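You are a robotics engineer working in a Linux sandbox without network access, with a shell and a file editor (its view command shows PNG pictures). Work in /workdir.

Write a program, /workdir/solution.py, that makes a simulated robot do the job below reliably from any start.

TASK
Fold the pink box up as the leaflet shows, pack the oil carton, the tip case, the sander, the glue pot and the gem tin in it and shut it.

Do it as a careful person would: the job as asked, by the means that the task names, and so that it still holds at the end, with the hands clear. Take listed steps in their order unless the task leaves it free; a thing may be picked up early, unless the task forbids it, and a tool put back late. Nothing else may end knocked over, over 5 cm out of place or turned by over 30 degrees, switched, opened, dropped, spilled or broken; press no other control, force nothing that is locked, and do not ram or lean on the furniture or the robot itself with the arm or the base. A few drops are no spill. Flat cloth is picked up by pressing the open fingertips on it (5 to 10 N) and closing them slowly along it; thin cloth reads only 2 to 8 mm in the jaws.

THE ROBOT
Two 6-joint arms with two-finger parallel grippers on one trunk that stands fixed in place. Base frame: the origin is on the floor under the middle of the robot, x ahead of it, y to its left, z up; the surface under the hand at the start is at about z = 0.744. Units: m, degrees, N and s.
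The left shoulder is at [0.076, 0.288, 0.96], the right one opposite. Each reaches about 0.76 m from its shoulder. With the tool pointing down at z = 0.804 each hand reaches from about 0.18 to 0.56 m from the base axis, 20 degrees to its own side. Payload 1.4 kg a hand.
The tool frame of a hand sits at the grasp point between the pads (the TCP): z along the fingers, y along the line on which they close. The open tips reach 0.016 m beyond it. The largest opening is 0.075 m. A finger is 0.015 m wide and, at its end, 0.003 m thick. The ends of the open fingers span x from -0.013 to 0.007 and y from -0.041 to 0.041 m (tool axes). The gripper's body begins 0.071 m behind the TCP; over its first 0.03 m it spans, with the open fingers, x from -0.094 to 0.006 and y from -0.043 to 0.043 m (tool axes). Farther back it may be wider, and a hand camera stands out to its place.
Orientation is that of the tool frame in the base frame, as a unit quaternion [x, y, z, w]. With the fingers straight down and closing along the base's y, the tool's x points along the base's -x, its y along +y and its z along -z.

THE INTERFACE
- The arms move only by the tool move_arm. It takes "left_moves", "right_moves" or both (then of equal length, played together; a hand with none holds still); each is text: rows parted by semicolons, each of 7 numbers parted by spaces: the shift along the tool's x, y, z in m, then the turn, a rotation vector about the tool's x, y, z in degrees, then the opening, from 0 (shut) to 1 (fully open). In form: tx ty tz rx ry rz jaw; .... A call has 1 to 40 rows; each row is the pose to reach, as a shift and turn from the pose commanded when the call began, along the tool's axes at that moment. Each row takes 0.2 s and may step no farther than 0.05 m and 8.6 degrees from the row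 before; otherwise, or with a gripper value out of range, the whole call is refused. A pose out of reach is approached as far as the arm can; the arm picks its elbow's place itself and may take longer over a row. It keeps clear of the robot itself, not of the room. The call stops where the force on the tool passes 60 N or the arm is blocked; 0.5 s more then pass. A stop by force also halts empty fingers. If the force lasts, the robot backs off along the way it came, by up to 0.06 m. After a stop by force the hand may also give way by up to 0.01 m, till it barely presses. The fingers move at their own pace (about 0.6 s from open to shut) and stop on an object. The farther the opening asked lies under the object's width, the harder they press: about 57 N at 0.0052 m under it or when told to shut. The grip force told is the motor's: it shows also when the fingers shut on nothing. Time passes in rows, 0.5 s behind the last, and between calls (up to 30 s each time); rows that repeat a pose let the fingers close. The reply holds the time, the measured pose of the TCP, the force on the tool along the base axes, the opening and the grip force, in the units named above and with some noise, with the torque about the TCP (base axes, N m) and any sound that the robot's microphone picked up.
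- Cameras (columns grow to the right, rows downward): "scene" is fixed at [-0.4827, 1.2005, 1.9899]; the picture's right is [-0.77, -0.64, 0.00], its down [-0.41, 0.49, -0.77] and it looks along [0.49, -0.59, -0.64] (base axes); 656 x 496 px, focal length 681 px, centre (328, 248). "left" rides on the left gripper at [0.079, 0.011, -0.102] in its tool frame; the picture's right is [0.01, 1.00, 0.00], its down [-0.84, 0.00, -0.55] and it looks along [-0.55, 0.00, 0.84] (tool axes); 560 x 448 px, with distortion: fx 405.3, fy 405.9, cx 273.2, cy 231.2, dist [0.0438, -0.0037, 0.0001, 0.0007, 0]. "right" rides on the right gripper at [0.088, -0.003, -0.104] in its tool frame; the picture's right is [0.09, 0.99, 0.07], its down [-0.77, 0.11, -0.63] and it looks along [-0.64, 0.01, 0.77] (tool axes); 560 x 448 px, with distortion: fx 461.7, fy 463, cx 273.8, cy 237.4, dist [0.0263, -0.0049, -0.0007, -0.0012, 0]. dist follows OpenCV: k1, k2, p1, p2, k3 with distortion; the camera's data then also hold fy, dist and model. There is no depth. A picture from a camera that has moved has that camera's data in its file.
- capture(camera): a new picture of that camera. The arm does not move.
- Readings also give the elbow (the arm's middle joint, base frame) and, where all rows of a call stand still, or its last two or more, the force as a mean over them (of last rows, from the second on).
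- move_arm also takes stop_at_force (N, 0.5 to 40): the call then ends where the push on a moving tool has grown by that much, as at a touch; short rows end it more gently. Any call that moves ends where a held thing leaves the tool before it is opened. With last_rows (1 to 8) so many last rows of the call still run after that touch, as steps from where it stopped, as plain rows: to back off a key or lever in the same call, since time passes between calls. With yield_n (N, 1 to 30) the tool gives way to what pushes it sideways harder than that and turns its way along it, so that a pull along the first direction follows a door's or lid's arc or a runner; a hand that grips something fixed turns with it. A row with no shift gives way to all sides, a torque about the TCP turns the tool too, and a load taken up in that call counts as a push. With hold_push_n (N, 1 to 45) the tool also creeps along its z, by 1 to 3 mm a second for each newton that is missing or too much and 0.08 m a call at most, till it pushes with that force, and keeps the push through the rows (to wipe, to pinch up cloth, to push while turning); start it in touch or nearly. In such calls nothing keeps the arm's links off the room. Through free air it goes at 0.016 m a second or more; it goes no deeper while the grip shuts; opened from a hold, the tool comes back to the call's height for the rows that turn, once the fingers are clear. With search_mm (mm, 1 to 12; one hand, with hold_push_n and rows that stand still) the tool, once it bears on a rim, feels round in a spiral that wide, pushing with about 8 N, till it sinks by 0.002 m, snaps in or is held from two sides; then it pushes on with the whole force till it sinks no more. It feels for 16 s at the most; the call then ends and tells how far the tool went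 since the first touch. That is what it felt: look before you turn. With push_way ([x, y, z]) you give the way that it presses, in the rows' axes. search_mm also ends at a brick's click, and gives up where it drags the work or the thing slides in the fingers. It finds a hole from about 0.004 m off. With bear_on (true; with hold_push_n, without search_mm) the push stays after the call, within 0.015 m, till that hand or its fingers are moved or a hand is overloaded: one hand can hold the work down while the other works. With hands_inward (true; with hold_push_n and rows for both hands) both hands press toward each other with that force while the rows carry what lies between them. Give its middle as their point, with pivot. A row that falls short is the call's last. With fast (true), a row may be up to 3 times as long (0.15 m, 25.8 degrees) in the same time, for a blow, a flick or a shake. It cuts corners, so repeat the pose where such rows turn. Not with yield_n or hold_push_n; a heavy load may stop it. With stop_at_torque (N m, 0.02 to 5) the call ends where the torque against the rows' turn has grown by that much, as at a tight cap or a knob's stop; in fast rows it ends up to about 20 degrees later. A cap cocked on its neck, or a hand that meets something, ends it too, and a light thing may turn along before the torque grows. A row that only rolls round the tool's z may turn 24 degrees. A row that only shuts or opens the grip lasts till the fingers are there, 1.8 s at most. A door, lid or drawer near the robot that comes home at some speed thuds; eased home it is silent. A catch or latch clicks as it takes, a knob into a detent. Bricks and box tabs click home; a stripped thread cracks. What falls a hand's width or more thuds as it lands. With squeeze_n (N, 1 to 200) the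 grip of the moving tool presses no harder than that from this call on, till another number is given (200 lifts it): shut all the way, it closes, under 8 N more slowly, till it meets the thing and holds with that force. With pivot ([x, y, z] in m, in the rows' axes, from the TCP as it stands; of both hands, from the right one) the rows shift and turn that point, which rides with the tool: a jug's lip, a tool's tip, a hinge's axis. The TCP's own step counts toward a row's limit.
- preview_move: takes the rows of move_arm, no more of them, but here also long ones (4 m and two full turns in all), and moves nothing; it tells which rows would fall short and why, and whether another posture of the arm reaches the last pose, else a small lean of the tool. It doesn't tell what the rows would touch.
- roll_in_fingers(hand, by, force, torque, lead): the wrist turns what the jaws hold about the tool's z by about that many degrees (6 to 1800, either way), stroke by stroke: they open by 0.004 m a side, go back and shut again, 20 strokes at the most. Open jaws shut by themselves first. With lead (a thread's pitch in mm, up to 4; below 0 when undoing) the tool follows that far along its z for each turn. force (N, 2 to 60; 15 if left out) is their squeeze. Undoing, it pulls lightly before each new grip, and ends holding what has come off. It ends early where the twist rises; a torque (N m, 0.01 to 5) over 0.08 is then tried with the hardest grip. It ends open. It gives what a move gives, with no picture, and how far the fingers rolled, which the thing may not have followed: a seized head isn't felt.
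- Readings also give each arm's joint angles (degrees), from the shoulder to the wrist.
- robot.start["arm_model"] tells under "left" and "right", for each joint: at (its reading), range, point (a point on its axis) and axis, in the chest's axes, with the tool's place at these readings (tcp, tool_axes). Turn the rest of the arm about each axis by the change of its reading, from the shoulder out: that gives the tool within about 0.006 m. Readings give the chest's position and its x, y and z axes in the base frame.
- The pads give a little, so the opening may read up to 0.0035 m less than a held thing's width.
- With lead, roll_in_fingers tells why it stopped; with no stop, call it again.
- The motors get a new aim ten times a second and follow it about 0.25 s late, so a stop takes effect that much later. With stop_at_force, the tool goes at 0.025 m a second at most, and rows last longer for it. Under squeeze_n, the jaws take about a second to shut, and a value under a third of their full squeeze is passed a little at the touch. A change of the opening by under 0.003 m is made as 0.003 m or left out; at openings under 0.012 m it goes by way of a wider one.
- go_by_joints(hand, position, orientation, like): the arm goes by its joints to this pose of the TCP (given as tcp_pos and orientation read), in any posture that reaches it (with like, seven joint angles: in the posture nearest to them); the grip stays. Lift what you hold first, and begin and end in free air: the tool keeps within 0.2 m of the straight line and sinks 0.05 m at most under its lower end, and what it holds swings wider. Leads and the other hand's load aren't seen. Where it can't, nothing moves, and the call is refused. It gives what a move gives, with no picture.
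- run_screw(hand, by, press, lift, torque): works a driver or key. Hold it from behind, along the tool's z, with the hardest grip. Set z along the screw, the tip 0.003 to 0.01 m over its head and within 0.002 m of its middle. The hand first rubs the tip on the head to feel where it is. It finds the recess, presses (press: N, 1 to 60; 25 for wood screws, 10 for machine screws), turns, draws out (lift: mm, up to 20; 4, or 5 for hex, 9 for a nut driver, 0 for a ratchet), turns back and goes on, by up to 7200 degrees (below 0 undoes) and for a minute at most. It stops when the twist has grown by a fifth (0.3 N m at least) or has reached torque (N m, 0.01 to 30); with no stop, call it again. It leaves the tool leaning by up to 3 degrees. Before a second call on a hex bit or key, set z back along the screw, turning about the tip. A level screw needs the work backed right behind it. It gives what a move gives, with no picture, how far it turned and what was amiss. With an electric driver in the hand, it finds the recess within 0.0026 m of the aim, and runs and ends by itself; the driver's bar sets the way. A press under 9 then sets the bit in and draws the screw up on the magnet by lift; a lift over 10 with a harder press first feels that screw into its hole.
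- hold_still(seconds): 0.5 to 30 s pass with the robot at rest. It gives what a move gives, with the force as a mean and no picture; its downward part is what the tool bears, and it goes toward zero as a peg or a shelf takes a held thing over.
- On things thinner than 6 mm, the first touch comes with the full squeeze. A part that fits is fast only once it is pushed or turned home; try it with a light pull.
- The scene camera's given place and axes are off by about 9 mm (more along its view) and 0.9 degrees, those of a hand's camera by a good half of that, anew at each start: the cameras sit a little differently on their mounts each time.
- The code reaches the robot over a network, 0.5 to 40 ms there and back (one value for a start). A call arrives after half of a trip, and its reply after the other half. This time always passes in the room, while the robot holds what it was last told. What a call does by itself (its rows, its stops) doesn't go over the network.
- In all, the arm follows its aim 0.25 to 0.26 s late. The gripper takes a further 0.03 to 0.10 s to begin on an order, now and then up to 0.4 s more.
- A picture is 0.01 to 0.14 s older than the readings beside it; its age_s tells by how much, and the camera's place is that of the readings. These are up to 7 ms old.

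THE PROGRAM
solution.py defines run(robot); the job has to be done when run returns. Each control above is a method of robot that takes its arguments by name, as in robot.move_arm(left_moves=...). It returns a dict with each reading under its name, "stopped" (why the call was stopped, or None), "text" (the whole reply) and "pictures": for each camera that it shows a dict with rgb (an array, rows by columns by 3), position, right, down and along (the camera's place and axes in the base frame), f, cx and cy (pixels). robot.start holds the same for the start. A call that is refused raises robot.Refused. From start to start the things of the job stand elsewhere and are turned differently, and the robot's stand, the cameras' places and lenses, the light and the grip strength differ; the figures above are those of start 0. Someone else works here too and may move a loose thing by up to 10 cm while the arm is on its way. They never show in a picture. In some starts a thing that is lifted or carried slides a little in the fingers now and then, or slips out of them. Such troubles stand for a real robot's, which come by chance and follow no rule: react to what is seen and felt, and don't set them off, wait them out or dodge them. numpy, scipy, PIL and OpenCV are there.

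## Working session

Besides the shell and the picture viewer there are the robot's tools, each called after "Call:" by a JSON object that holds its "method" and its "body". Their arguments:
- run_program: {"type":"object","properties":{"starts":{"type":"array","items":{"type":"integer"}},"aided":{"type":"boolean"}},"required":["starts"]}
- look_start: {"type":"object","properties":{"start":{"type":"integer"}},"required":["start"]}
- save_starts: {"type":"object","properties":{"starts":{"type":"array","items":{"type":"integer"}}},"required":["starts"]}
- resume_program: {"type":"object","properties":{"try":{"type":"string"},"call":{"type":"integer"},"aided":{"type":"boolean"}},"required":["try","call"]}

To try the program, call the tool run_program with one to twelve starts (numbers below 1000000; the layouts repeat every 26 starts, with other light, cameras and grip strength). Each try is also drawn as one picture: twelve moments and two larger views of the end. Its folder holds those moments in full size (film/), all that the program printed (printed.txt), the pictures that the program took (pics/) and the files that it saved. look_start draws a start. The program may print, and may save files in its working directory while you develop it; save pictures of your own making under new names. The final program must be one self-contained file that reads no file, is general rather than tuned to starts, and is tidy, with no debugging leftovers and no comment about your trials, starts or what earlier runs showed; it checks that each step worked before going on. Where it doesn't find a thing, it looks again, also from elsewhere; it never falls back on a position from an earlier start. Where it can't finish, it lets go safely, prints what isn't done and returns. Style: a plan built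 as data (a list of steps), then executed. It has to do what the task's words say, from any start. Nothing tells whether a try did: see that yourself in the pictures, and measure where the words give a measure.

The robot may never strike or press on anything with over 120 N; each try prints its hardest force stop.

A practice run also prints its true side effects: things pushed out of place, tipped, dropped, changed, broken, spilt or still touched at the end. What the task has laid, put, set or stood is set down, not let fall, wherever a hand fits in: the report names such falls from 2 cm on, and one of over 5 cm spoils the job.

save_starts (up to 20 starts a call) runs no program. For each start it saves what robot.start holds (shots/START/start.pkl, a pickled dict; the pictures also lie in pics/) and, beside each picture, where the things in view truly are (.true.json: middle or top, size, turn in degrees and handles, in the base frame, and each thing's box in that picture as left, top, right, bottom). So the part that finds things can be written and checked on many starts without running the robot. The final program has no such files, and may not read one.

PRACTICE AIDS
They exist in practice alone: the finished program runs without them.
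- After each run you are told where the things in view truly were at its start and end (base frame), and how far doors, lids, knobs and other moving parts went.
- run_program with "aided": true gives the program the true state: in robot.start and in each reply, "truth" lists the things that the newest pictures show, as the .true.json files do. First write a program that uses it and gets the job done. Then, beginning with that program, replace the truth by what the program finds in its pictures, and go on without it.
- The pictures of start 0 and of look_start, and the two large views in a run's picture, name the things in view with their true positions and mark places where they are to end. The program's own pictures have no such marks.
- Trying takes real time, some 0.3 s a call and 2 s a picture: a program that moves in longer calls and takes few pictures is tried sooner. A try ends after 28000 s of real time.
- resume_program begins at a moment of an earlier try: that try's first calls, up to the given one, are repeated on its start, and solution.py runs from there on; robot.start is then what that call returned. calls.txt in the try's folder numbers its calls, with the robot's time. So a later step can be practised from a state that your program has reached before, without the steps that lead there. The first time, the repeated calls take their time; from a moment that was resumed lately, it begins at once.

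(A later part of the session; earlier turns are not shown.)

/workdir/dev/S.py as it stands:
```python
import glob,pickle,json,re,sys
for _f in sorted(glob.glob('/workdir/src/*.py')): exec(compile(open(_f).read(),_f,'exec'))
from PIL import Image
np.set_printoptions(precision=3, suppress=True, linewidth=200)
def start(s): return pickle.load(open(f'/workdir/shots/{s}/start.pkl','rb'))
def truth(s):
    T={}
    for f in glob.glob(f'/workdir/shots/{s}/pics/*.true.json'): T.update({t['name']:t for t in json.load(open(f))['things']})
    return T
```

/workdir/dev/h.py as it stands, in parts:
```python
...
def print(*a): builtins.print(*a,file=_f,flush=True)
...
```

```bash
cd /workdir; sed -n '1,200p' runs/084_start3/log.txt | cut -c1-150; echo; sed -n '/== left side/,/== right front/p' runs/084_start17/log.txt | cut -c1-130
```

```text
== blank #0 t0 cpu0
  survey v16 0.84 (435,187,-8) d 3,2,-1,-0.0 
  survey v22 0.86 (436,187,-8) d 4,2,-0,-0.0 
  look v25 0.85 (434,185,-8) d 2,-0,1,0.0 
== left side #41 t27 cpu6
 > catch_side #41
  .stand left 0.0,- rej0 1s
  glance v28 0.88 (433,185,-8) d 1,0,1,0.0 
  glance v31 0.83 (433,185,-8) d 1,0,1,-0.0 LS=5/5
  glance v34 0.91 (433,185,-8) d 1,0,1,0.1 LS=25/26
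  look v37 0.84 (434,185,-8) d 2,-0,0,-0.1 
 > sweep_side #63
  .stand left 0.0,- rej0 0s
  glance v40 0.96 (434,185,-8) d 2,-0,0,0.0 
  look v43 0.84 (434,185,-8) d 2,-0,-0,-0.2 LS=85/86 LFE=-11/-12 LBE=-12/-12
== right side #78 t88 cpu9
 > catch_side #78
  shift to 340,220 -20
  look v46 0.80 (339,219,-20) d -0,-0,0,0.0 
  .stand right -,-,-,-,-,0.8,-,0.9,-,0.7,0.0,-,0.0,-,0.4 rej10 12s
  glance v49 0.75 (339,220,-20) d 0,1,-1,0.1 
  glance v52 0.78 (340,219,-20) d 1,-0,-0,-0.0 
  glance v55 0.78 (340,219,-20) d 1,0,-0,0.1 RS=5/4
  glance v58 0.75 (340,219,-20) d 1,-1,-0,0.3 RS=28/35
  look v61 0.79 (341,219,-20) d 2,-1,-0,0.3 RS=34/35
 > sweep_side #128
  .stand right -,0.1 rej1 1s
  glance v64 0.73 (340,219,-20) d 1,-1,-0,0.4 RS=26/35
  look v67 0.83 (340,220,-20) d 1,-0,0,0.3 RS=86/87 RFE=-15/-14 RBE=-14/-14
== right front ear #144 t180 cpu23
 > roll_tab #144
  shift to 380,120 10
  look v70 0.87 (382,122,10) d 2,0,0,0.5 LS=82/83
  .stand right -,-,-,0.0,0.0,2.6,-,0.0,0.0,-,0.0 rej5 5s
  glance v73 0.85 (382,122,10) d 2,0,0,0.5 
    gap 2.2 \
  look v76 0.90 (382,122,11) d 2,0,1,0.6 RFE=36/35
 > fold_ear #178
  .stand right -,0.0 rej3 2s
  glance v79 0.86 (382,121,11) d 2,-1,1,0.5 
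  look v82 0.89 (384,121,11) d 3,-1,1,0.2 RS=94/94 RFE=93/94
 > fold_ear #196
  .stand right -,0.0 rej3 2s
  glance v85 0.80 (384,121,11) d 3,-1,1,0.2 LS=78/83
  look v88 0.90 (385,121,12) d 3,0,1,0.5 LS=82/83
 > fold_ear #214
  .stand right -,0.0 rej3 2s
  glance v91 0.86 (385,121,11) d 3,-0,1,0.5 
  look v94 0.90 (387,121,12) d 3,0,1,0.3 
 > fold_ear #232
  .stand right -,0.0 rej4 2s
  glance v97 0.86 (386,121,12) d 2,-0,1,0.1 
  look v100 0.88 (388,121,13) d 3,-0,1,-0.2 
GAVE UP right front ear
== end #257 t317 cpu42

== left side #41 t29 cpu5
 > catch_side #41
  .stand left 0.4,- rej0 1s
  glance v28 0.83 (411,51,-41) d -11,2,1,0.9 
  glance v31 0.80 (398,44,-36) d -12,5,1,0.6 
  glance v34 0.73 (441,68,-36) d -13,2,1,0.5 
left side: the box has moved
  look v37 0.76 (437,63,-36) d -12,1,1,0.5 
 > catch_side #68
  shift to 360,80 -10
  look v40 0.75 (378,84,-22) d -11,1,1,-0.3 
  .stand left 1.2,-,0.0,-,0.1,0.1,0.0,0.0,- rej0 3s
  glance v43 0.79 (380,85,-22) d -9,1,1,0.2 
  glance v46 0.76 (375,79,-21) d -11,3,1,0.4 LS=5/4
  glance v49 0.70 (375,79,-21) d -11,3,1,0.4 LS=16/16
  glance v52 0.75 (375,80,-20) d -11,1,1,0.2 LS=25/27
  look v55 0.70 (375,81,-20) d -11,1,1,-0.3 
 > sweep_side #108
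  .stand left 0.0,- rej0 0s
  glance v58 0.76 (376,81,-20) d -10,1,1,0.1 
  look v61 0.67 (375,82,-20) d -11,2,1,-0.4 LS=86/86 LFE=-13/-13 LBE=-13/-13
== right side #123 t147 cpu12
 > catch_side #123
  .stand right -,0.7 rej1 2s
  glance v64 0.60 (375,84,-20) d -12,4,1,-0.2 
  glance v67 0.66 (381,80,-22) d -10,1,1,0.4 RS=-5/0
  glance v70 0.64 (383,78,-23) d -10,1,1,0.0 
  glance v73 0.69 (389,81,-26) d -9,0,1,0.3 
  glance v76 0.72 (388,81,-26) d -10,1,1,-0.6 
  glance v79 0.71 (394,86,-26) d -9,0,1,-0.3 
  look v82 0.81 (389,94,-26) d -11,1,1,0.6 RS=-0/0
 > catch_side #161
  shift to 380,60 0
  look v85 0.73 (381,61,0) d -11,0,1,0.4 
  .stand - -,-,-,-,-,-,-,-,-,1.8,-,-,-,-,-,-,-,-,-,-,-,-,-,- rej54 31s
right side: the hands find no room
  look v88 0.73 (381,62,1) d -11,1,1,0.5 
 > catch_side #238
  .stand right -,0.5 rej0 1s
  glance v91 0.74 (381,63,1) d -11,2,1,0.5 LS=83/84
  glance v94 0.58 (385,69,3) d -11,-6,0,0.7 RS=12/2
  glance v97 0.68 (392,49,2) d -10,0,0,0.2 LS=79/84 RS=1/2
  glance v100 0.76 (392,43,1) d -11,3,1,0.9 LS=83/84
  glance v103 0.75 (394,42,1) d -10,2,1,0.7 
  glance v106 0.75 (396,42,1) d -10,2,1,0.8 
  look v109 0.73 (393,58,0) d -12,2,1,0.4 
 > catch_side #275
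  .stand right -,0.1 rej1 1s
  glance v112 0.77 (398,57,0) d -11,3,1,0.4 LBE=-11/-13
  glance v115 0.77 (403,51,0) d -10,3,1,0.4 LBE=-14/-13
  glance v118 0.67 (408,72,-2) d -11,-1,1,0.3 RS=10/6
  glance v121 0.72 (408,75,-2) d -11,2,1,0.2 RS=21/23 LFE=-11/-13
  look v124 0.75 (408,72,-1) d -12,1,1,0.7 
 > sweep_side #303
  .stand right -,0.0 rej0 0s
  glance v127 0.71 (410,73,-1) d -10,2,1,0.7 
  look v130 0.71 (410,87,-2) d -11,0,1,0.4 RS=44/44
 > sweep_side #318
  .stand right -,0.0 rej0 0s
  glance v133 0.66 (409,88,-2) d -12,1,1,0.4 
  look v136 0.78 (410,89,-2) d -11,-0,1,0.5 RS=86/86 RFE=-10/-12 RBE=-13/-12
== right front ear #333 t410 cpu55
```

```bash
cd /workdir && f(){ echo "## $1"; sed -n "/== $2/,/== $3/p" runs/084_start$1/log.txt | sed -E 's/ d [-0-9,.]+//; s/^ +//' | cut -c1-110 | tr '\n' '|'; echo; }; f 22 "right side" end; f 0 "right side" end; f 13 "right side" end; python3 - <<'E'
import pickle,re,collections
for s in (17,13,22,3):
    P=pickle.load(open(f'/workdir/runs/084_start{s}/log.pkl','rb'))['previews']
    print(s,len(P),collections.Counter(re.sub(r'[-\d.]+(, [-\d.]+)*','N',t)[:150] for _,_,t in P if 'fall short' in t).most_common(3))
E
```

```text
## 22
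== right side #78 t89 cpu8|> catch_side #78|shift to 440,240 0|look v46 0.81 (440,241,-0) |.stand - -,-,-,-,-,0.4,0.0,-,0.0,-,- rej6 5s|right side: the hands find no room|look v49 0.84 (440,240,-0) |> catch_side #106|shift to 360,260 30|look v52 0.85 (361,263,30) |.stand right -,-,-,-,-,-,1.9,0.3,0.0,-,0.0,1.3,0.3 rej6 11s|glance v55 0.87 (361,263,30) |glance v58 0.87 (360,265,29) |glance v61 0.86 (359,266,28) |glance v64 0.85 (359,266,28) |glance v67 0.85 (359,267,28) |glance v70 0.85 (359,267,28) |look v73 0.84 (358,267,29) LFE=-14/-12|> catch_side #162|.stand right 0.8,0.3 rej0 2s|glance v76 0.88 (359,267,28) |glance v79 0.86 (358,268,28) |glance v82 0.84 (357,268,28) RS=3/2|glance v85 0.84 (357,268,27) RS=9/8|glance v88 0.76 (357,268,27) RS=30/46|look v91 0.87 (356,268,28) RS=45/46|> sweep_side #195|.stand right -,0.2 rej1 1s|glance v94 0.86 (357,268,27) |look v97 0.77 (356,269,27) RS=91/93 RFE=-6/-37 RBE=-22/-37|== right front ear #211 t282 cpu32|> roll_tab #211|shift to 380,180 10|look v100 0.87 (380,182,10) LS=84/84 RBE=-36/-37|.stand right -,-,-,0.1,0.0,0.4,-,0.2,0.0,-,0.1 rej1 5s|glance v103 0.77 (380,182,10) RFE=-2/-37|gap 0.0 \|right front ear: the fingers missed the right front ear|look v106 0.86 (379,185,10) RS=80/81 RFE=53/-37 RBE=-32/-32|> fold_ear #243|.stand right -,0.1 rej2 2s|glance v109 0.80 (379,185,10) |look v112 0.85 (380,185,10) RFE=6/-42|> roll_tab #260|.stand right -,0.0 rej0 1s|glance v115 0.81 (379,185,10) RFE=2/-42|gap 0.0 \|right front ear: the fingers missed the right front ear|look v118 0.86 (380,184,10) RFE=7/-42|> roll_tab #278|.stand right -,0.0 rej0 1s|glance v121 0.76 (379,184,10) RFE=2/-42|gap 0.0 \|right front ear: the fingers missed the right front ear|look v124 0.87 (379,189,10) RFE=8/-42|GAVE UP right front ear|== end #302 t388 cpu43|
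## 0
== right side #78 t90 cpu8|> catch_side #78|shift to 380,200 -20|look v46 0.79 (377,202,-20) |.stand right -,-,-,1.3,-,-,-,-,-,2.1,-,0.3,0.0,-,0.0,-,0.8 rej24 15s|glance v49 0.71 (379,202,-20) |glance v52 0.62 (378,199,-20) LS=79/84 RS=-3/0|glance v55 0.69 (386,215,-21) LS=84/84 RS=27/23 LFE=-7/-12|look v58 0.78 (386,214,-21) RS=23/23|> sweep_side #137|.stand right -,0.0 rej0 1s|glance v61 0.77 (385,214,-21) RS=19/23|look v64 0.84 (385,215,-20) RS=86/86 LFE=-10/-12 RFE=-9/-10 RBE=-10/-10|== right front ear #152 t189 cpu27|> roll_tab #152|.stand right -,0.3 rej1 1s|glance v67 0.69 (386,216,-21) RFE=-13/-10 LBE=-9/-12|gap 2.1 \|look v70 0.86 (386,214,-20) RFE=35/35 LBE=-11/-12|> fold_ear #170|shift to 380,80 0|look v73 0.85 (382,80,-0) RS=81/84|.stand right -,-,-,0.1,0.1,2.6,-,0.0,0.0,-,0.2 rej0 6s|glance v76 0.76 (381,79,0) RS=85/84 RBE=-13/-10|look v79 0.82 (384,78,2) RS=94/95 RFE=94/94|> fold_ear #198|.stand right -,0.1 rej2 2s|glance v82 0.71 (384,78,2) LS=81/84 RBE=-10/-10|look v85 0.83 (386,78,2) RFE=74/94|> fold_ear #215|.stand right -,0.0 rej2 2s|glance v88 0.70 (385,77,3) |look v91 0.82 (388,75,4) RFE=64/94|> fold_ear #232|.stand right -,0.0 rej1 1s|glance v94 0.67 (389,75,4) |look v97 0.80 (393,74,6) RFE=94/94|== right back ear #248 t332 cpu44|> roll_tab #248|.stand right -,0.1 rej2 2s|glance v100 0.81 (392,75,6) LS=84/84|gap 2.1 \|look v103 0.80 (394,75,7) RS=87/86 RFE=94/55 RBE=34/33|> fold_ear #266|.stand right -,0.1 rej1 1s|glance v106 0.80 (394,76,6) |look v109 0.76 (394,74,7) RBE=94/94|== left front ear #282 t384 cpu48|> roll_tab #282|.stand left 0.1,- rej0 0s|glance v112 0.74 (393,73,6) RFE=86/55|gap 2.1 \|look v115 0.76 (394,75,7) LS=81/83 RS=84/86 LFE=36/35|> fold_ear #298|.stand left 0.4,- rej0 0s|glance v118 0.81 (393,74,7) |look v121 0.79 (395,75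,6) LS=86/86 LFE=50/51|> fold_ear #313|.stand left 0.3,- rej0 1s|glance v124 0.78 (394,74,6) |look v127 0.77 (396,75,6) LS=94/94 LFE=92/94|> fold_ear #328|.stand left 0.3,- rej0 1s|glance v130 0.72 (397,75,6) |look v133 0.75 (400,76,4) LFE=106/94|> fold_ear #343|.stand left 0.4,- rej1 2s|glance v136 0.74 (399,76,4) |look v139 0.76 (403,77,2) RS=87/86 LFE=-2/94|GAVE UP left front ear|== end #365 t506 cpu57|
## 13
== right side #78 t94 cpu7|> catch_side #78|shift to 360,180 0|look v46 0.79 (360,180,0) |.stand - -,-,-,0.3,0.0,-,0.0,-,- rej4 5s|right side: the hands find no room|look v49 0.81 (361,181,0) |> catch_side #104|shift to 420,180 -10|look v52 0.82 (421,180,-10) |.stand - -,-,-,-,-,1.2,-,-,-,-,-,-,-,-,-,3.9,-,-,0.0,-,0.0,-,- rej39 28s|right side: the hands find no room|look v55 0.82 (421,180,-10) |> catch_side #166|.stand right -,1.3,-,-,-,1.1,-,- rej6 8s|glance v58 0.96 (420,180,-10) |glance v61 0.95 (425,189,-11) RS=11/11|glance v64 0.95 (424,189,-12) RS=30/31|look v67 0.88 (424,190,-12) RS=27/31|> sweep_side #196|.stand right -,0.2 rej0 1s|glance v70 0.97 (424,190,-12) RS=31/31|look v73 0.92 (424,190,-11) RS=87/87 RFE=-14/-14 RBE=-15/-14|== right front ear #211 t248 cpu51|> roll_tab #211|shift to 360,120 30|look v76 0.90 (359,123,30) |.stand right 2.9,-,-,1.4,-,0.0,0.0,-,-,0.0,0.0,-,0.1 rej8 9s|glance v79 0.80 (359,123,30) LS=83/85|gap 2.2 \|look v82 0.89 (360,122,31) RFE=36/36|> fold_ear #249|.stand right -,0.0 rej7 4s|glance v85 0.77 (360,122,31) |look v88 0.87 (360,122,31) RFE=92/92|== right back ear #271 t328 cpu66|> roll_tab #271|shift to 380,140 0|look v91 0.91 (380,141,-0) |.stand right -,2.7,0.1,0.1,0.0,0.3,-,0.0,0.0,0.5,0.2 rej4 7s|glance v94 0.90 (380,141,-0) |gap 2.0 \|look v97 0.90 (379,141,-0) RBE=36/36|> fold_ear #307|.stand right -,0.2 rej2 2s|glance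 v100 0.95 (380,141,0) |look v103 0.90 (383,141,-0) RBE=92/92|== left front ear #324 t403 cpu76|> roll_tab #324|.stand left 0.9,- rej0 1s|glance v106 0.89 (382,141,-0) |gap 2.0 \|look v109 0.93 (382,142,0) LFE=35/35|> fold_ear #340|shift to 440,120 -10|look v112 0.94 (441,122,-10) LS=81/82|.stand left 3.2,-,3.8,-,-,-,0.1,-,0.0,0.6,-,0.0,0.0,0.2,- rej0 4s|glance v115 0.89 (440,122,-10) RS=90/87|look v118 0.91 (442,121,-10) LS=86/87 RS=87/87 LFE=70/91|> fold_ear #370|.stand left 0.2,- rej0 0s|glance v121 0.89 (442,122,-10) |look v124 0.91 (442,121,-10) LFE=90/95|== left back ear #385 t491 cpu83|> roll_tab #385|.stand left 0.1,- rej0 1s|glance v127 0.96 (442,122,-10) |gap 2.0 \|look v130 0.92 (442,123,-10) LBE=36/35|> fold_ear #401|.stand left 0.1,- rej0 1s|glance v133 0.95 (442,124,-10) |look v136 0.91 (442,122,-10) LBE=94/94|== front wall #416 t542 cpu87|> front #416|.stand right 1.5,0.7 rej1 1s|glance v139 0.86 (443,122,-10) LS=90/90 LFE=94/95|look v142 0.91 (455,126,-9) LS=87/87 FW=34/33|> front #434|.stand right -,0.5 rej2 2s|glance v145 0.86 (456,127,-9) LS=89/90|!! 456 heard: click, click|!! 457 heard: click, click|look v148 0.92 (457,134,-9) RS=90/90 LFE=90/90 RFE=90/90 RBE=89/91 FW=90/89 WT=90/85 IW=90/94|== back wall #466 t657 cpu92|> raise_back #466|shift to 360,140 0|look v151 0.95 (360,142,0) |.stand right -,2.7,5.6,2.1,5.3,-,-,2.7,-,-,-,-,-,-,-,-,3.2,4.6,-,2.5,-,-,5.0,- rej1 15s|glance v154 0.84 (357,145,1) |look v157 0.85 (356,146,2) BW=42/? LID=19/18|> crease_lid #507|.stand right -,0.5 rej0 0s|glance v160 0.78 (353,148,2) IW=90/97 BW=44/42 LID=16/18|gap 2.0 \|!! 515 the left forearm leant on something, up to 5 N|look v163 0.82 (355,146,3) BW=51/48 LID=39/44 FL=0/-9|== left wing #523 t753 cpu109|> roll_tab #523|.stand left 0.4,- rej0 1s|glance v166 0.69 (361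,154,3) RBE=92/92|gap 2.0 \|look v169 0.85 (360,153,3) LBE=91/? LW=62/59|> fold_wing #539|shift to 360,120 20|look v172 0.84 (359,116,20) |.stand left -,-,1.4,-,-,-,-,-,-,-,4.2,-,-,-,-,-,4.6,-,-,-,0.3,0.9,-,0.1 rej1 6s|glance v175 0.81 (363,120,21) LBE=95/93 BW=54/49 LW=60/59|look v178 0.84 (362,120,21) LBE=92/93|> fold_wing #570|.stand left 2.3,-,3.2,-,-,-,-,-,-,-,-,-,-,-,-,-,3.6,-,-,-,-,-,-,- rej0 2s|glance v181 0.77 (369,125,21) LBE=98/93|look v184 0.83 (366,126,21) LBE=92/93|> fold_wing #587|shift to 360,120 20|look v187 0.84 (358,116,20) |.stand left 3.2,-,2.5,-,-,-,-,-,-,-,-,-,-,-,-,-,3.9,-,-,-,-,-,-,- rej0 7s|glance v190 0.76 (359,118,20) |look v193 0.84 (360,118,20) BW=51/?|> fold_wing #619|.stand left 2.2,-,2.5,-,-,-,-,-,-,-,-,-,-,-,-,-,3.6,-,-,-,-,-,-,- rej0 2s|glance v196 0.78 (367,124,20) LBE=97/93 BW=55/49|look v199 0.84 (363,122,20) LBE=92/93|GAVE UP left wing|== end #642 t946 cpu131|
17 108 [('right hand would fall short: row N (row N: the arm would meet the other arm; short by N m and N degrees; another posture of the arm reaches the last p', 31), ('left hand would fall short: row N (row N: the arm would meet the other arm; short by N m and N degrees; another posture of the arm reaches the last po', 19), ('left hand would fall short: row N (row N: the arm would meet the other arm; short by N m and N degrees; no clear posture reaches the last pose from he', 12)]
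13 195 [('right hand would fall short: row N (row N: the arm would meet the other arm; short by N m and N degrees; another posture of the arm reaches the last p', 27), ('left hand would fall short: row N (row N: the arm would meet the other arm; short by N m and N degrees; another posture of the arm reaches the last po', 24), ('left hand would fall short: row N (row N: the arm would meet the other arm; short by N m and N degrees; no clear posture reaches the last pose from he', 20)]
22 57 [('right hand would fall short: row N (row N: the arm would meet the other arm; short by N m and N degrees; another posture of the arm reaches the last p', 8), ('left hand would fall short: row N (row N: the arm would meet the other arm; short by N m and N degrees; no clear posture reaches the last pose from he', 7), ('left hand would fall short: row N (row N: the arm would meet the other arm; short by N m and N degrees; another posture of the arm reaches the last po', 1)]
3 65 [('left hand would fall short: row N (row N: the arm would meet the other arm; short by N m and N degrees; no clear posture reaches the last pose from he', 17), ('right hand would fall short: row N (row N: the arm would meet the other arm; short by N m and N degrees; another posture of the arm reaches the last p', 9), ('left hand would fall short: row N (row N: the arm would meet the other arm; short by N m and N degrees; another posture of the arm reaches the last po', 2)]
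```

```bash
cd /workdir && wc -l src/* && cat src/k_fold.py
```

```text
   66 src/a_head.py
  109 src/b_arm.py
  190 src/c_rig.py
  135 src/d_box.py
  145 src/e_plan.py
  102 src/f_view.py
  165 src/g_eyes.py
  166 src/h_find.py
  197 src/i_strokes.py
  134 src/j_job.py
  294 src/k_fold.py
  118 src/l_pack.py
   73 src/m_shut.py
   45 src/z_run.py
 1939 total


MIDDLE = [(u, v, 0) for u in (-40, 0, 40) for v in (-60, -30, 0, 30, 60)]  # places to pin the floor


def survey(job, _):
    """Find the blank and what stands around it, and learn the cameras' errors from its outline."""
    eyes, planner = job.eyes, job.planner
    views = [eyes.take("scene")]
    planner.obstacles |= find_leaflet(views, TABLE) or {}
    for swing, x in ((-20, 0.42), (-60, 0.5)):
        views += job.pictures([(x, 0.15, TABLE), (x, -0.2, TABLE)], swing, 65)
    blank = find_blank(views, TABLE)
    if not blank:
        raise Failed("no blank in sight")
    job.box = blank
    for shots in (((0, 60), (35, 75), (-35, 75)), ((45, 50), (-45, 50))):
        close = [view for shot in shots for view in job.pictures([job.box.origin] * 2, *shot)]
        if not job.adopt(*eyes.fit(close, job.box, reaches=(40, 30, 20, 12, 8, 5, 3, 3))):
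            raise Failed("the blank's outline is unclear")
        eyes.learn_levels(close, job.box)
        views += close
    for hand in HANDS:
        eyes.see_fingertips(hand, [view for view in views if view.camera == hand])
    job.look()
    for view in views:
        eyes.seat(view, eyes.known[eyes.errors(view.camera)])
        eyes.tint(view)
    board, leaflet = find_board(views, planner.table), find_leaflet(views[::3][:3], planner.table)
    if not board or not leaflet:
        raise Failed("board or leaflet not in sight")
    planner.obstacles = {"board": board, **leaflet, **find_towel(views, job.box)}
    job.front = job.box.rim[:, 0].min()
    return True


def catch_side(job, name):
    """Catch a flat side's edge with a fingertip and prise it up. Each stroke lets the next get deeper under it."""
    def rows(tilt, push, rises):
        return [Row((-57, 50), tilt, 45), Row((-57, 13), tilt, 45), Row((-57, 0), tilt, 45, (0, -3.5)),
                Row((-50, 0), tilt, 45, (1, -0.7)), Row((-46, 0), tilt, 45, (2.5, -0.7)),
                Row((-46, 0), tilt, 45, (5, -2)), Row((-46, 0), tilt, 45, (push, -4)),
                *(Row((-46, rise), tilt, 45, (push, 0)) for rise in rises),
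                Row((-39, 20), tilt, 45), Row((-68, 30), 25, 45)]

    def draft(box, hand):
        stroke = across(hand, box, name, rows(8, 16, (10, 16, 22)) + rows(22, 14, (14, 21, 28)), (), (-20, -10, 0, 10, 20))
        hold = pinning(OTHER[hand], box, len(stroke.aims), 20, np.outer((-60, -40, -20, 10), PANELS[name].way))
        hold.aims = [replace(pin, force=pin.force - 0.5 * (1 - Z) * aim.force) for pin, aim in zip(hold.aims, stroke.aims)]
        return [box] * len(stroke.aims), [stroke, hold]

    with job.holding(draft, (0.37, 0.07, 0)) as (hand, way, hold):
        for _ in range(5):
            part = slice(0, 12) if job.box.angles[name] < 2 else slice(12, 24)
            job.rig.move({hand: way[part][:3]}, 0.06)
            level = (job.rig.where(hand) - way[part][2].at) * Z
            aims = [replace(aim, at=aim.at + level) for aim in way[part]]
            job.rig.move({hand: aims[3:], OTHER[hand]: hold[part][3:]}, rows=3)
            job.glance(name)
            if job.box.angles[name] > 20:
                break


def sweep_side(job, name):
    """Push a raised side well past upright and keep it there, so that it springs back to upright."""
    def arc(angle, push=0, radius=36.5):
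        place, normal = riding([angle], [radius], 4)
        return Row(place, 30, 0, push * normal)

    def draft(box, hand):
        rows = [Row((-66, 60), 30), Row((-62, 6), 30), arc(15), *(arc(angle, 5) for angle in (45, 70, 90, 110, 130)),
                arc(148, 18), *(arc(angle, 0, 38.5) for angle in (135, 110, 90, 70)), Row((-25, 90), 30)]
        boxes = [box.folded({name: angle}) for angle in [box.angles[name]] * 4 + [70, 90, 110, 130, 148, 135, 110, 90, 85, 85]]
        return boxes, [across(hand, box, name, rows, (), range(-30, 31, 10)),
                       pinning(OTHER[hand], box, len(rows), 20, np.outer((10, -20, -50), PANELS[name].way))]

    with job.holding(draft, (0.37, 0.07, 0)) as (hand, way, _):
        job.rig.move({hand: way[:9]}, 0.06)
        job.rig.wait(8)
        job.rig.move({hand: way[9:]})
    job.box = job.box.folded({name: 85})


def fold_side(job, name):
    ears = [ear for ear in PANELS if PANELS[ear].parent == name]
    if job.box.angles[name] < 20:
        catch_side(job, name)
        job.look(name)
    if job.box.angles[name] >= 20:
        sweep_side(job, name)
        job.box = job.box.folded(dict.fromkeys(ears, -10))
        job.look(name)
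    return job.box.angles[name] > 76


def swung(box, name, angles, leans=repeat(0)):
    """States of the box with a tab at these angles, and both creases of the lid folded further by the leans."""
    return [box.folded({name: angle}).nudged([0, 0, 0, lean, lean], BACK) for angle, lean in zip(angles, leans)]


def roll_tab(job, name, peak, station, leans=(0, 0)):
    """Take a tab by its faces and turn it about its crease; the lid may lean at the peak and at the end."""
    now, rest = job.box.angles[name], 0.58 * peak + 2
    angles = [now] * 2 + [*np.linspace(now, peak, 5), (peak + rest) / 2] + [rest] * 3
    leans = [0, 0, *np.linspace(0, leans[0], 5), np.mean(leans)] + [leans[1]] * 3

    def draft(box, hand):
        boxes = swung(box, name, angles, leans)
        return boxes, [gripping(hand, boxes, tab_grip(name), [0.45] * 2 + [0] * 7 + [0.4] * 2),
                       pinning(OTHER[hand], box, len(boxes), 15, MIDDLE)]

    with job.holding(draft, station) as (hand, way, _):
        job.rig.move({hand: way[:3]}, rows=4)
        job.expect(hand, 0.001, 0.0035, "the fingers missed the " + name)
        job.rig.move({hand: way[3:7]}, 0.06, 4)
        job.rig.wait(peak / 16)
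        job.rig.move({hand: way[7:]}, rows=3)
    job.box = job.box.folded({name: rest})


def crimp_tab(job, name, draft, seconds, station):
    """Pinch a half-folded tab flat on its parent, so that it springs back to square."""
    with job.holding(draft, station) as (hand, way, _):
        job.rig.move({hand: way[:-5]}, 0.06)
        job.rig.move({hand: way[-5]}, rows=4 + 5 * seconds)
        both = 0.0033 < job.rig.gap(hand) < 0.007
        job.rig.move({hand: way[-4:]}, rows=2)
    job.box = job.box.folded({name: 90} if both else {})
    job.look(*[name] * (not both))
    return both


def fold_ear(job, name):
    rows = [(12, 14, 0, 0), (12, 14, 0, 0), (0, 12, 1, 0), (0, 6, 1.5, 0), (0, 4, 1.8, 0),
            (0, 0, 0.8, 0), (0, 2, 0, 0), (0, 3, 0, 0), (5, 12, 0, 0), (5, 12, 0, 0)]

    def draft(box, hand):
        now = min(box.angles[name], 80)
        boxes = swung(box, name, [now] * 2) + swung(box.folded({PANELS[name].parent: 95}), name,
                                                    ((now + 95) / 2, 95, 125, 150, 140, 110, 80, 80))
        return boxes, [crimping(hand, boxes, name, rows, 0.032), pinning(OTHER[hand], box, len(rows), 15, MIDDLE)]

    if job.box.angles[name] < 28:
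        roll_tab(job, name, 65, (0.38, 0.07, 0))
        job.look()
    return crimp_tab(job, name, draft, 1 + ("back" in name), (0.38, 0.07, 0))


def fold_wing(job, name):
    """The lid is floppy: the finger behind it leans it forward, so that it can't slip away from the other."""
    rows = [(12, 10, 0, 33), (12, 10, 0, 33), (-2, 8, 0, 33), (0, 0.1, 1, 33), (0, 0.1, 4, 28), (0, 1, 7, 14),
            (0, 0, 4, 0), (0, 2, 0, 0), (0, 3, 0, 0), (5, 12, 0, 0), (5, 12, 0, 0)]
    sign = SIGN[name.split()[0]]

    def draft(box, hand):
        now = min(box.angles[name], 85)
        boxes = swung(box, name, (now, now, now, now + 6, 100, 125, 150, 140, 110, 94, 94), (0, 0, 0, 13, 13, 10, 8, 5, 2, 0, 0))
        return boxes, [crimping(hand, boxes, name, rows, 0.028),
                       pinning(OTHER[hand], box, len(rows), 18, [(40, 0, 0), (15, 0, 0), (-10, 0, 0), (30, -30 * sign, 0)])]

    if job.box.angles[name] < 50:
        roll_tab(job, name, 104, (0.36, 0.08, 10 * sign), (0, 7))
        job.look(*BACK)
    return crimp_tab(job, name, draft, 4, (0.36, 0.08, 20 * sign))


def front_draft(rows, box, hand):
    """One hand clamps a side while the other works across the front wall."""
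    boxes = [box] * 3 + [box.folded(dict.fromkeys(LOCKED, 90))] * (len(rows) - 3)
    return boxes, [across(hand, box, "front wall", rows, FRONT + FRONT_EARS, range(-45, 46, 15), (-15, 0, 15), (-0.02, 0, 0.02)),
                   clamping(OTHER[hand], boxes, side_grip(OTHER[hand], (10, 0)), 15)]


def raise_front(job):
    """Tip the box by its side to get a fingertip under the front's edge, then sweep that up."""
    def edge(angle, push, depth, tilt):
        return Row(riding([angle], [102.5], 0)[0] + [2 + depth * np.tan(np.radians(tilt)), -depth], tilt, 45, (push, 0))

    rows = [Row((-118, 70), 18, 45), Row((-116, 3), 18, 45), Row((-100, 1), 18, 45, (1, 0)), Row((-95, 1), 18, 45, (3, 0)),
            edge(12, 6, 18, 18), edge(20, 7, 18, 18), edge(30, 7, 18, 18), edge(45, 4, 18, 18), edge(60, 3, 18, 15),
            edge(75, 2, 20, 15), edge(88, 2, 24, 15), edge(60, 0, 24, 15), edge(35, 0, 15, 15), Row((-100, 100), 15, 45)]
    with job.holding(partial(front_draft, rows), (0.47, 0.08, 0)) as (hand, way, hold):
        job.rig.move({OTHER[hand]: hold[3].shifted(0.04 * Z)}, 0.06)
        job.rig.move({hand: way[:4]}, 0.06, 3)
        job.rig.move({OTHER[hand]: hold[3]}, 0.06)
        job.rig.move({hand: way[4:]}, 0.06, 3)
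    job.box = job.box.folded({"front wall": 42})


def lock_front(job):
    """Roll the inner wall over the ears, then pinch and rock the double wall till its tabs click."""
    now = [job.box.angles[name] for name in FRONT]

    def inner(angles, tilt, gap, push, inward=0, off=1.5):
        angles = [angles[0], *np.maximum(angles[1:], now[1:])]
        place, normal = riding(angles, [48, 6.7, 31], off)
        return Row(place - [3 * (sum(angles) < 170), 0], tilt, gap, push * normal + [inward, 0], 1)

    def pinch(tilt, gap=0, push=0, place=(3, 27)):
        return Row(place, tilt, gap, (0, -push), 1)

    first = inner(now, 20, 0, 0, off=20)
    rolling = [replace(first, place=first.place + [-15, 50]), first, inner(now, 20, 0, 1), inner((65, 2, 2), 20, 0, 2),
               inner((85, 5, 5), 20, 0, 3), inner((91, 14, 12), 20, 0, 5), inner((91, 30, 14), 20, 20, 5),
               inner((91, 50, 12), 20, 40, 4), inner((91, 70, 12), 15, 55, 5, 2), inner((91, 90, 12), 10, 55, 6, 2),
               inner((91, 100, 22), 5, 55, 8, 3)]
    rows = rolling + [pinch(0, place=(10, 27)), pinch(0, place=(5, 27)),
                      pinch(14), pinch(0, push=3), pinch(-18, push=3), pinch(0, 22), pinch(14, 22),
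                      pinch(0, 75), pinch(0, 75, place=(3, 90))]
    rig, clicks = job.rig, job.rig.clicks
    with job.holding(partial(front_draft, rows), (0.47, 0.08, 0)) as (hand, way, _):
        extra = 0
        for aim in way[:len(rolling)]:
            extra *= 0.7
            for _ in range(8):
                rig.move({hand: replace(aim, force=aim.force - extra * Z)}, 0.06, 3)
                lag = (rig.where(hand) - aim.at)[2]
                if aim.force[2] > -3.9 or lag < 0.004:
                    break
                extra = min(extra + 400 * lag, 18)
        rig.move({hand: way[-9:-7]}, 0.06, 8)
        for _ in range(5):
            rig.move({hand: way[-7:-2]}, 0.06, 7)
            if rig.clicks > clicks:
                rig.move({hand: way[-7:-2] * 3}, 0.06, 7)  # more rocking squares the wall's top
                break
        rig.move({hand: way[-2:]}, rows=3)
    return rig.clicks > clicks


def fold_front(job, name):
    if job.box.angles[name] < 25:
        raise_front(job)
        job.look(name)
    if job.box.angles[name] >= 25 and lock_front(job):
        job.achieved.add(name)
        job.box = job.box.folded(dict.fromkeys(LOCKED, 90))
    job.look(*FRONT * (name not in job.achieved))
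    return name in job.achieved


def raise_back(job):
    """Lift the tray to get fingertips under a wing, and carry the back wall and the lid up on them."""
    def draft(box, hand):
        lifted = replace(box, origin=box.origin + 0.07 * Z)
        states = [(18, 0), (18, 0), (35, 10), (60, 10), (88, 12), (91, 25), (91, 38), (75, 35), (50, 25), (50, 25)]
        boxes = [box] * 4 + [lifted] * 3 + [box.folded({"back wall": wall, "lid": lid}) for wall, lid in states]
        hold = clamping(OTHER[hand], boxes, front_grip(OTHER[hand]), 12)
        hold.aims[4:8] = [aim.shifted(0) for aim in hold.aims[4:8]]
        stroke = sweeping(hand, [lifted] * 4 + boxes[4:], hand + " wing", [(u, SIGN[hand] * 100, 0) for u in (230, 200)],
                          [0] * 7 + [1, 2, 4, 2, 2, 4, 3, 0, 0, 0], [0.035] * 6 + [0.03] + [0] * 10)
        for k in (0, 1, 2, 3, 4, -1):
            stroke.aims[k] = backed(stroke.aims[k], 0.07)
        return boxes, [stroke, hold]

    with job.holding(draft, (0.35, 0.1, 0)) as (hand, way, hold):
        job.rig.move({hand: way[4:14], OTHER[hand]: hold[4:14]}, rows=4)
        job.rig.wait(4)
        job.rig.move({hand: way[14:]}, rows=4)
    job.box = job.box.folded({"back wall": 46, "lid": 22})


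def crease_lid(job):
    """Take a wing by its edge and bend the lid with it, so that the lid stays upright."""
    def draft(box, hand):
        states = [(55, 40), (55, 65), (52, 88), (50, 48), (50, 48), (50, 48)]
        boxes = [box] * 3 + [box.folded({"back wall": wall, "lid": lid}) for wall, lid in states]
        grip = Grip(hand + " wing", [(u, SIGN[hand] * 105, 0) for u in (215, 235, 195)], -90 * SIGN[hand], touches=("lid",))
        return boxes, [gripping(hand, boxes, grip, [0.6] * 2 + [0] * 5 + [0.4] * 2),
                       clamping(OTHER[hand], boxes, front_grip(OTHER[hand]), 8)]

    with job.holding(draft, (0.37, 0.1, 0)) as (hand, way, _):
        job.rig.move({hand: way[:3]}, rows=4)
        job.expect(hand, 0.001, 0.0035, "the fingers missed the wing")
        job.rig.move({hand: way[3:6]}, 0.06, 4)
        job.rig.wait(4)
        job.rig.move({hand: way[6:]}, rows=3)
    job.box = job.box.folded({"back wall": 49, "lid": 44})


def fold_back(job, name):
    if job.box.angles[name] < 25:
        raise_back(job)
        job.look(name, "lid")
    if job.box.angles[name] >= 25:
        crease_lid(job)
        job.look(name, "lid")
    return job.box.angles[name] + job.box.angles["lid"] > 78


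def fold_flap(job, name):
    roll_tab(job, name, 115, (0.39, 0.1, 5), (-20, 0))
    job.look(*BACK, name)
    return job.box.angles[name] > 45
```

```bash
cd /workdir && cat src/j_job.py src/z_run.py
```

```text
class Job:
    """What is known of the work, and the doings that all steps share."""

    def __init__(self, robot):
        self.rig = Rig(robot)
        self.eyes, self.planner = Eyes(self.rig), Planner(self.rig)
        self.box = Box(np.array([0.4, 0.15, TABLE]), 0)  # where to look first
        self.front = None  # the table reaches at least this near to the robot
        self.goods = {}  # where each thing to pack was last seen
        self.packed = {}  # where each packed thing lies, in the box's own axes
        self.achieved = set()

    @property
    def loose(self):
        """The creases that are bent, and not locked by the front wall's tabs."""
        locked = LOCKED if "front wall" in self.achieved else ()
        return [name for name, angle in self.box.angles.items() if abs(angle) > 3 and name not in locked]

    def choose(self, boxes, strokes):
        """Cost, route and ways of the best pair of candidates that the robot's own check allows."""
        for cost, ways in islice(self.planner.ranking(boxes, strokes), 7):
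            route, price = self.planner.route({h: way[0] for h, way in ways.items()}, boxes[0])
            if price < 2 and self.rig.allows(route, ways):
                return cost, route, ways
        return np.inf, None, None

    def engage(self, choice):
        """Bring the hands to the beginnings of the chosen ways."""
        _, route, ways = choice
        if not ways:
            raise Failed("the hands find no room")
        self.rig.travel(route, {h: way[0] for h, way in ways.items()})
        return next(iter(ways)), *ways.values()

    def cheapest(self, drafts):
        return min((self.choose(*draft) for draft in drafts), key=lambda choice: choice[0])

    def viewer(self, hand, target, count=1, swing=0, dip=60):
        return viewing(hand, self.eyes.mount[hand], target, swing - 50 * SIGN[hand], count, dip)

    def pictures(self, targets, swing=0, dip=60):
        self.engage(self.choose([self.box], [self.viewer(h, target, 1, swing, dip) for h, target in zip(HANDS, targets)]))
        return [self.eyes.take(camera) for camera in Eyes.CAMERAS]

    def adopt(self, box, share):
        if share > Eyes.ENOUGH:
            self.box, self.planner.table = box, box.origin[2] - CARD / 2
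        return share > Eyes.ENOUGH

    def look(self, *creases):
        """Find the box's place and the angles of these creases, from elsewhere if need be."""
        views = []
        for swing in (0, 30, -30):
            views += self.pictures([self.box.rim.mean(0)] * 2, swing)
            box = self.eyes.search(views, self.box, creases)
            if self.adopt(*self.eyes.fit(views, box, sorted({*creases, *self.loose}))):
                return
        raise Failed("the box is not to be made out")

    def glance(self, *creases):
        """Follow a small shift of the box and the folding of these creases, with the hands where they are."""
        views, box = [self.eyes.take(camera) for camera in Eyes.CAMERAS], self.box
        for name in creases:
            box = self.eyes.scan(views, box, name)
        if not self.adopt(*self.eyes.fit(views, box, sorted({*creases, *self.loose}), (20, 12, 8, 5, 3))):
            raise Failed("the box is not where it was")
        if np.abs(self.box.rim - box.rim).max() > 0.04:
            raise Failed("the box has moved")

    def stand(self, draft, station):
        """Choose how to do a move. If it can't be done well here, first shift the box toward the station."""
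        choice = self.cheapest(draft(self.box, h) for h in HANDS)
        least, goal = choice[0] - 0.5, None
        for count, box in enumerate(self.planner.stations(self.box, station, self.front) if least > 0.5 else ()):
            cost = self.cheapest(draft(box, h) for h in HANDS)[0]
            if cost < least:
                least, goal = cost, box
            if least < 0.6 + 0.1 * count:
                break
        if goal:
            self.shift(goal)
            return self.cheapest(draft(self.box, h) for h in HANDS)
        return choice

    def shift(self, goal):
        """Move the box: by a side if one stands, else with fingertips on its floor."""
        path = self.planner.path(self.box, goal, self.front)[0]
        boxes = [path[0]] * 2 + path + [path[-1]] * 2
        strokes = [gripping(h, boxes, side_grip(side), [0.45] * 2 + [0] * len(path) + [0.45] * 2)
                   for h in HANDS for side in HANDS if self.box.angles[side + " side"] > 60]
        hand, way, _ = self.engage(self.cheapest(
            (boxes, [stroke, self.viewer(OTHER[stroke.hand], self.box.origin, len(boxes))])
            for stroke in strokes or [sliding(h, boxes) for h in HANDS]))
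        self.rig.move({hand: way[1:3]}, rows=4)
        self.rig.move({hand: [aim.shifted(0.004 * Z) if strokes else aim for aim in way[2:-2]]}, 0.06)
        self.rig.move({hand: way[-3:]}, rows=3)
        self.box = goal
        self.look()

    @contextmanager
    def holding(self, draft, station):
        """One hand holds the box while the other does a move. Gives that hand, its way and the holder's.

        The draft makes the box's states and both hands' strokes from a box and the working hand."""
        hand, way, hold = self.engage(self.stand(draft, station))
        planned = self.box
        self.rig.move({OTHER[hand]: hold[1:4]}, 0.06, 4)
        self.glance()
        way, hold = ([aim.carried(planned, self.box) for aim in aims] for aims in (way, hold))
        yield hand, way, hold
        self.rig.move({OTHER[hand]: hold[2::-1]}, rows=3)

    def let_go(self):
        """Open what grips and draw both hands back along their fingers."""
        rig = self.rig
        rig.relax()
        rig.squeeze, top = 200, self.box.rim[:, 2].max() + 0.03
        opened = {h: replace(aim, jaw=min(1, aim.jaw + 0.25)) for h, aim in rig.aim.items()}
        with suppress(Failed):
            rig.move(opened, rows=3)
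            rig.move({h: backed(aim, 0.06 * (aim.at[2] < top)) for h, aim in opened.items()})
        rig.relax()

    def expect(self, hand, least, most, complaint):
        if not least < self.rig.gap(hand) < most:
            raise Failed(complaint)

    def recover(self, subject):
        self.let_go()
        with suppress(Failed):
            if self.front is not None:
                self.look(*{subject} & set(PANELS))


@dataclass
class Step:
    """An attempt on a subject; it is repeated until it reports that it has worked."""

    title: str
    attempt: callable
    subject: str
    tries: int = 4


PLAN = [
    Step("find the", survey, "blank"),
    *(Step("fold up the", fold_side, f"{side} side", 6) for side in HANDS),
    *(Step("fold in the", fold_ear, f"{side} {end} ear") for side in HANDS[::-1] for end in ("front", "back")),
    Step("fold and lock the", fold_front, "front wall"),
    Step("raise the", fold_back, "back wall"),
    *(Step("fold in the", fold_wing, f"{side} wing") for side in HANDS),
    Step("fold in the", fold_flap, "flap"),
    *(Step("pack the", pack, name, 12) for name in GOODS),
    Step("shut the", shut_lid, "lid"),
]


def carry_out(job, step):
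    for _ in range(step.tries):
        try:
            if step.subject in job.achieved or step.attempt(job, step.subject):
                job.achieved.add(step.subject)
                return True
        except (Failed, job.rig.robot.Refused) as trouble:
            print(f"{step.subject}: {trouble}")
            job.recover(step.subject)
    return False


def run(robot):
    job = Job(robot)
    for number, step in enumerate(PLAN):
        if not carry_out(job, step):
            job.let_go()
            print("Not done:", "; ".join(f"{step.title} {step.subject}" for step in PLAN[number:]))
            return
    print("The box is folded, packed and shut.")
```

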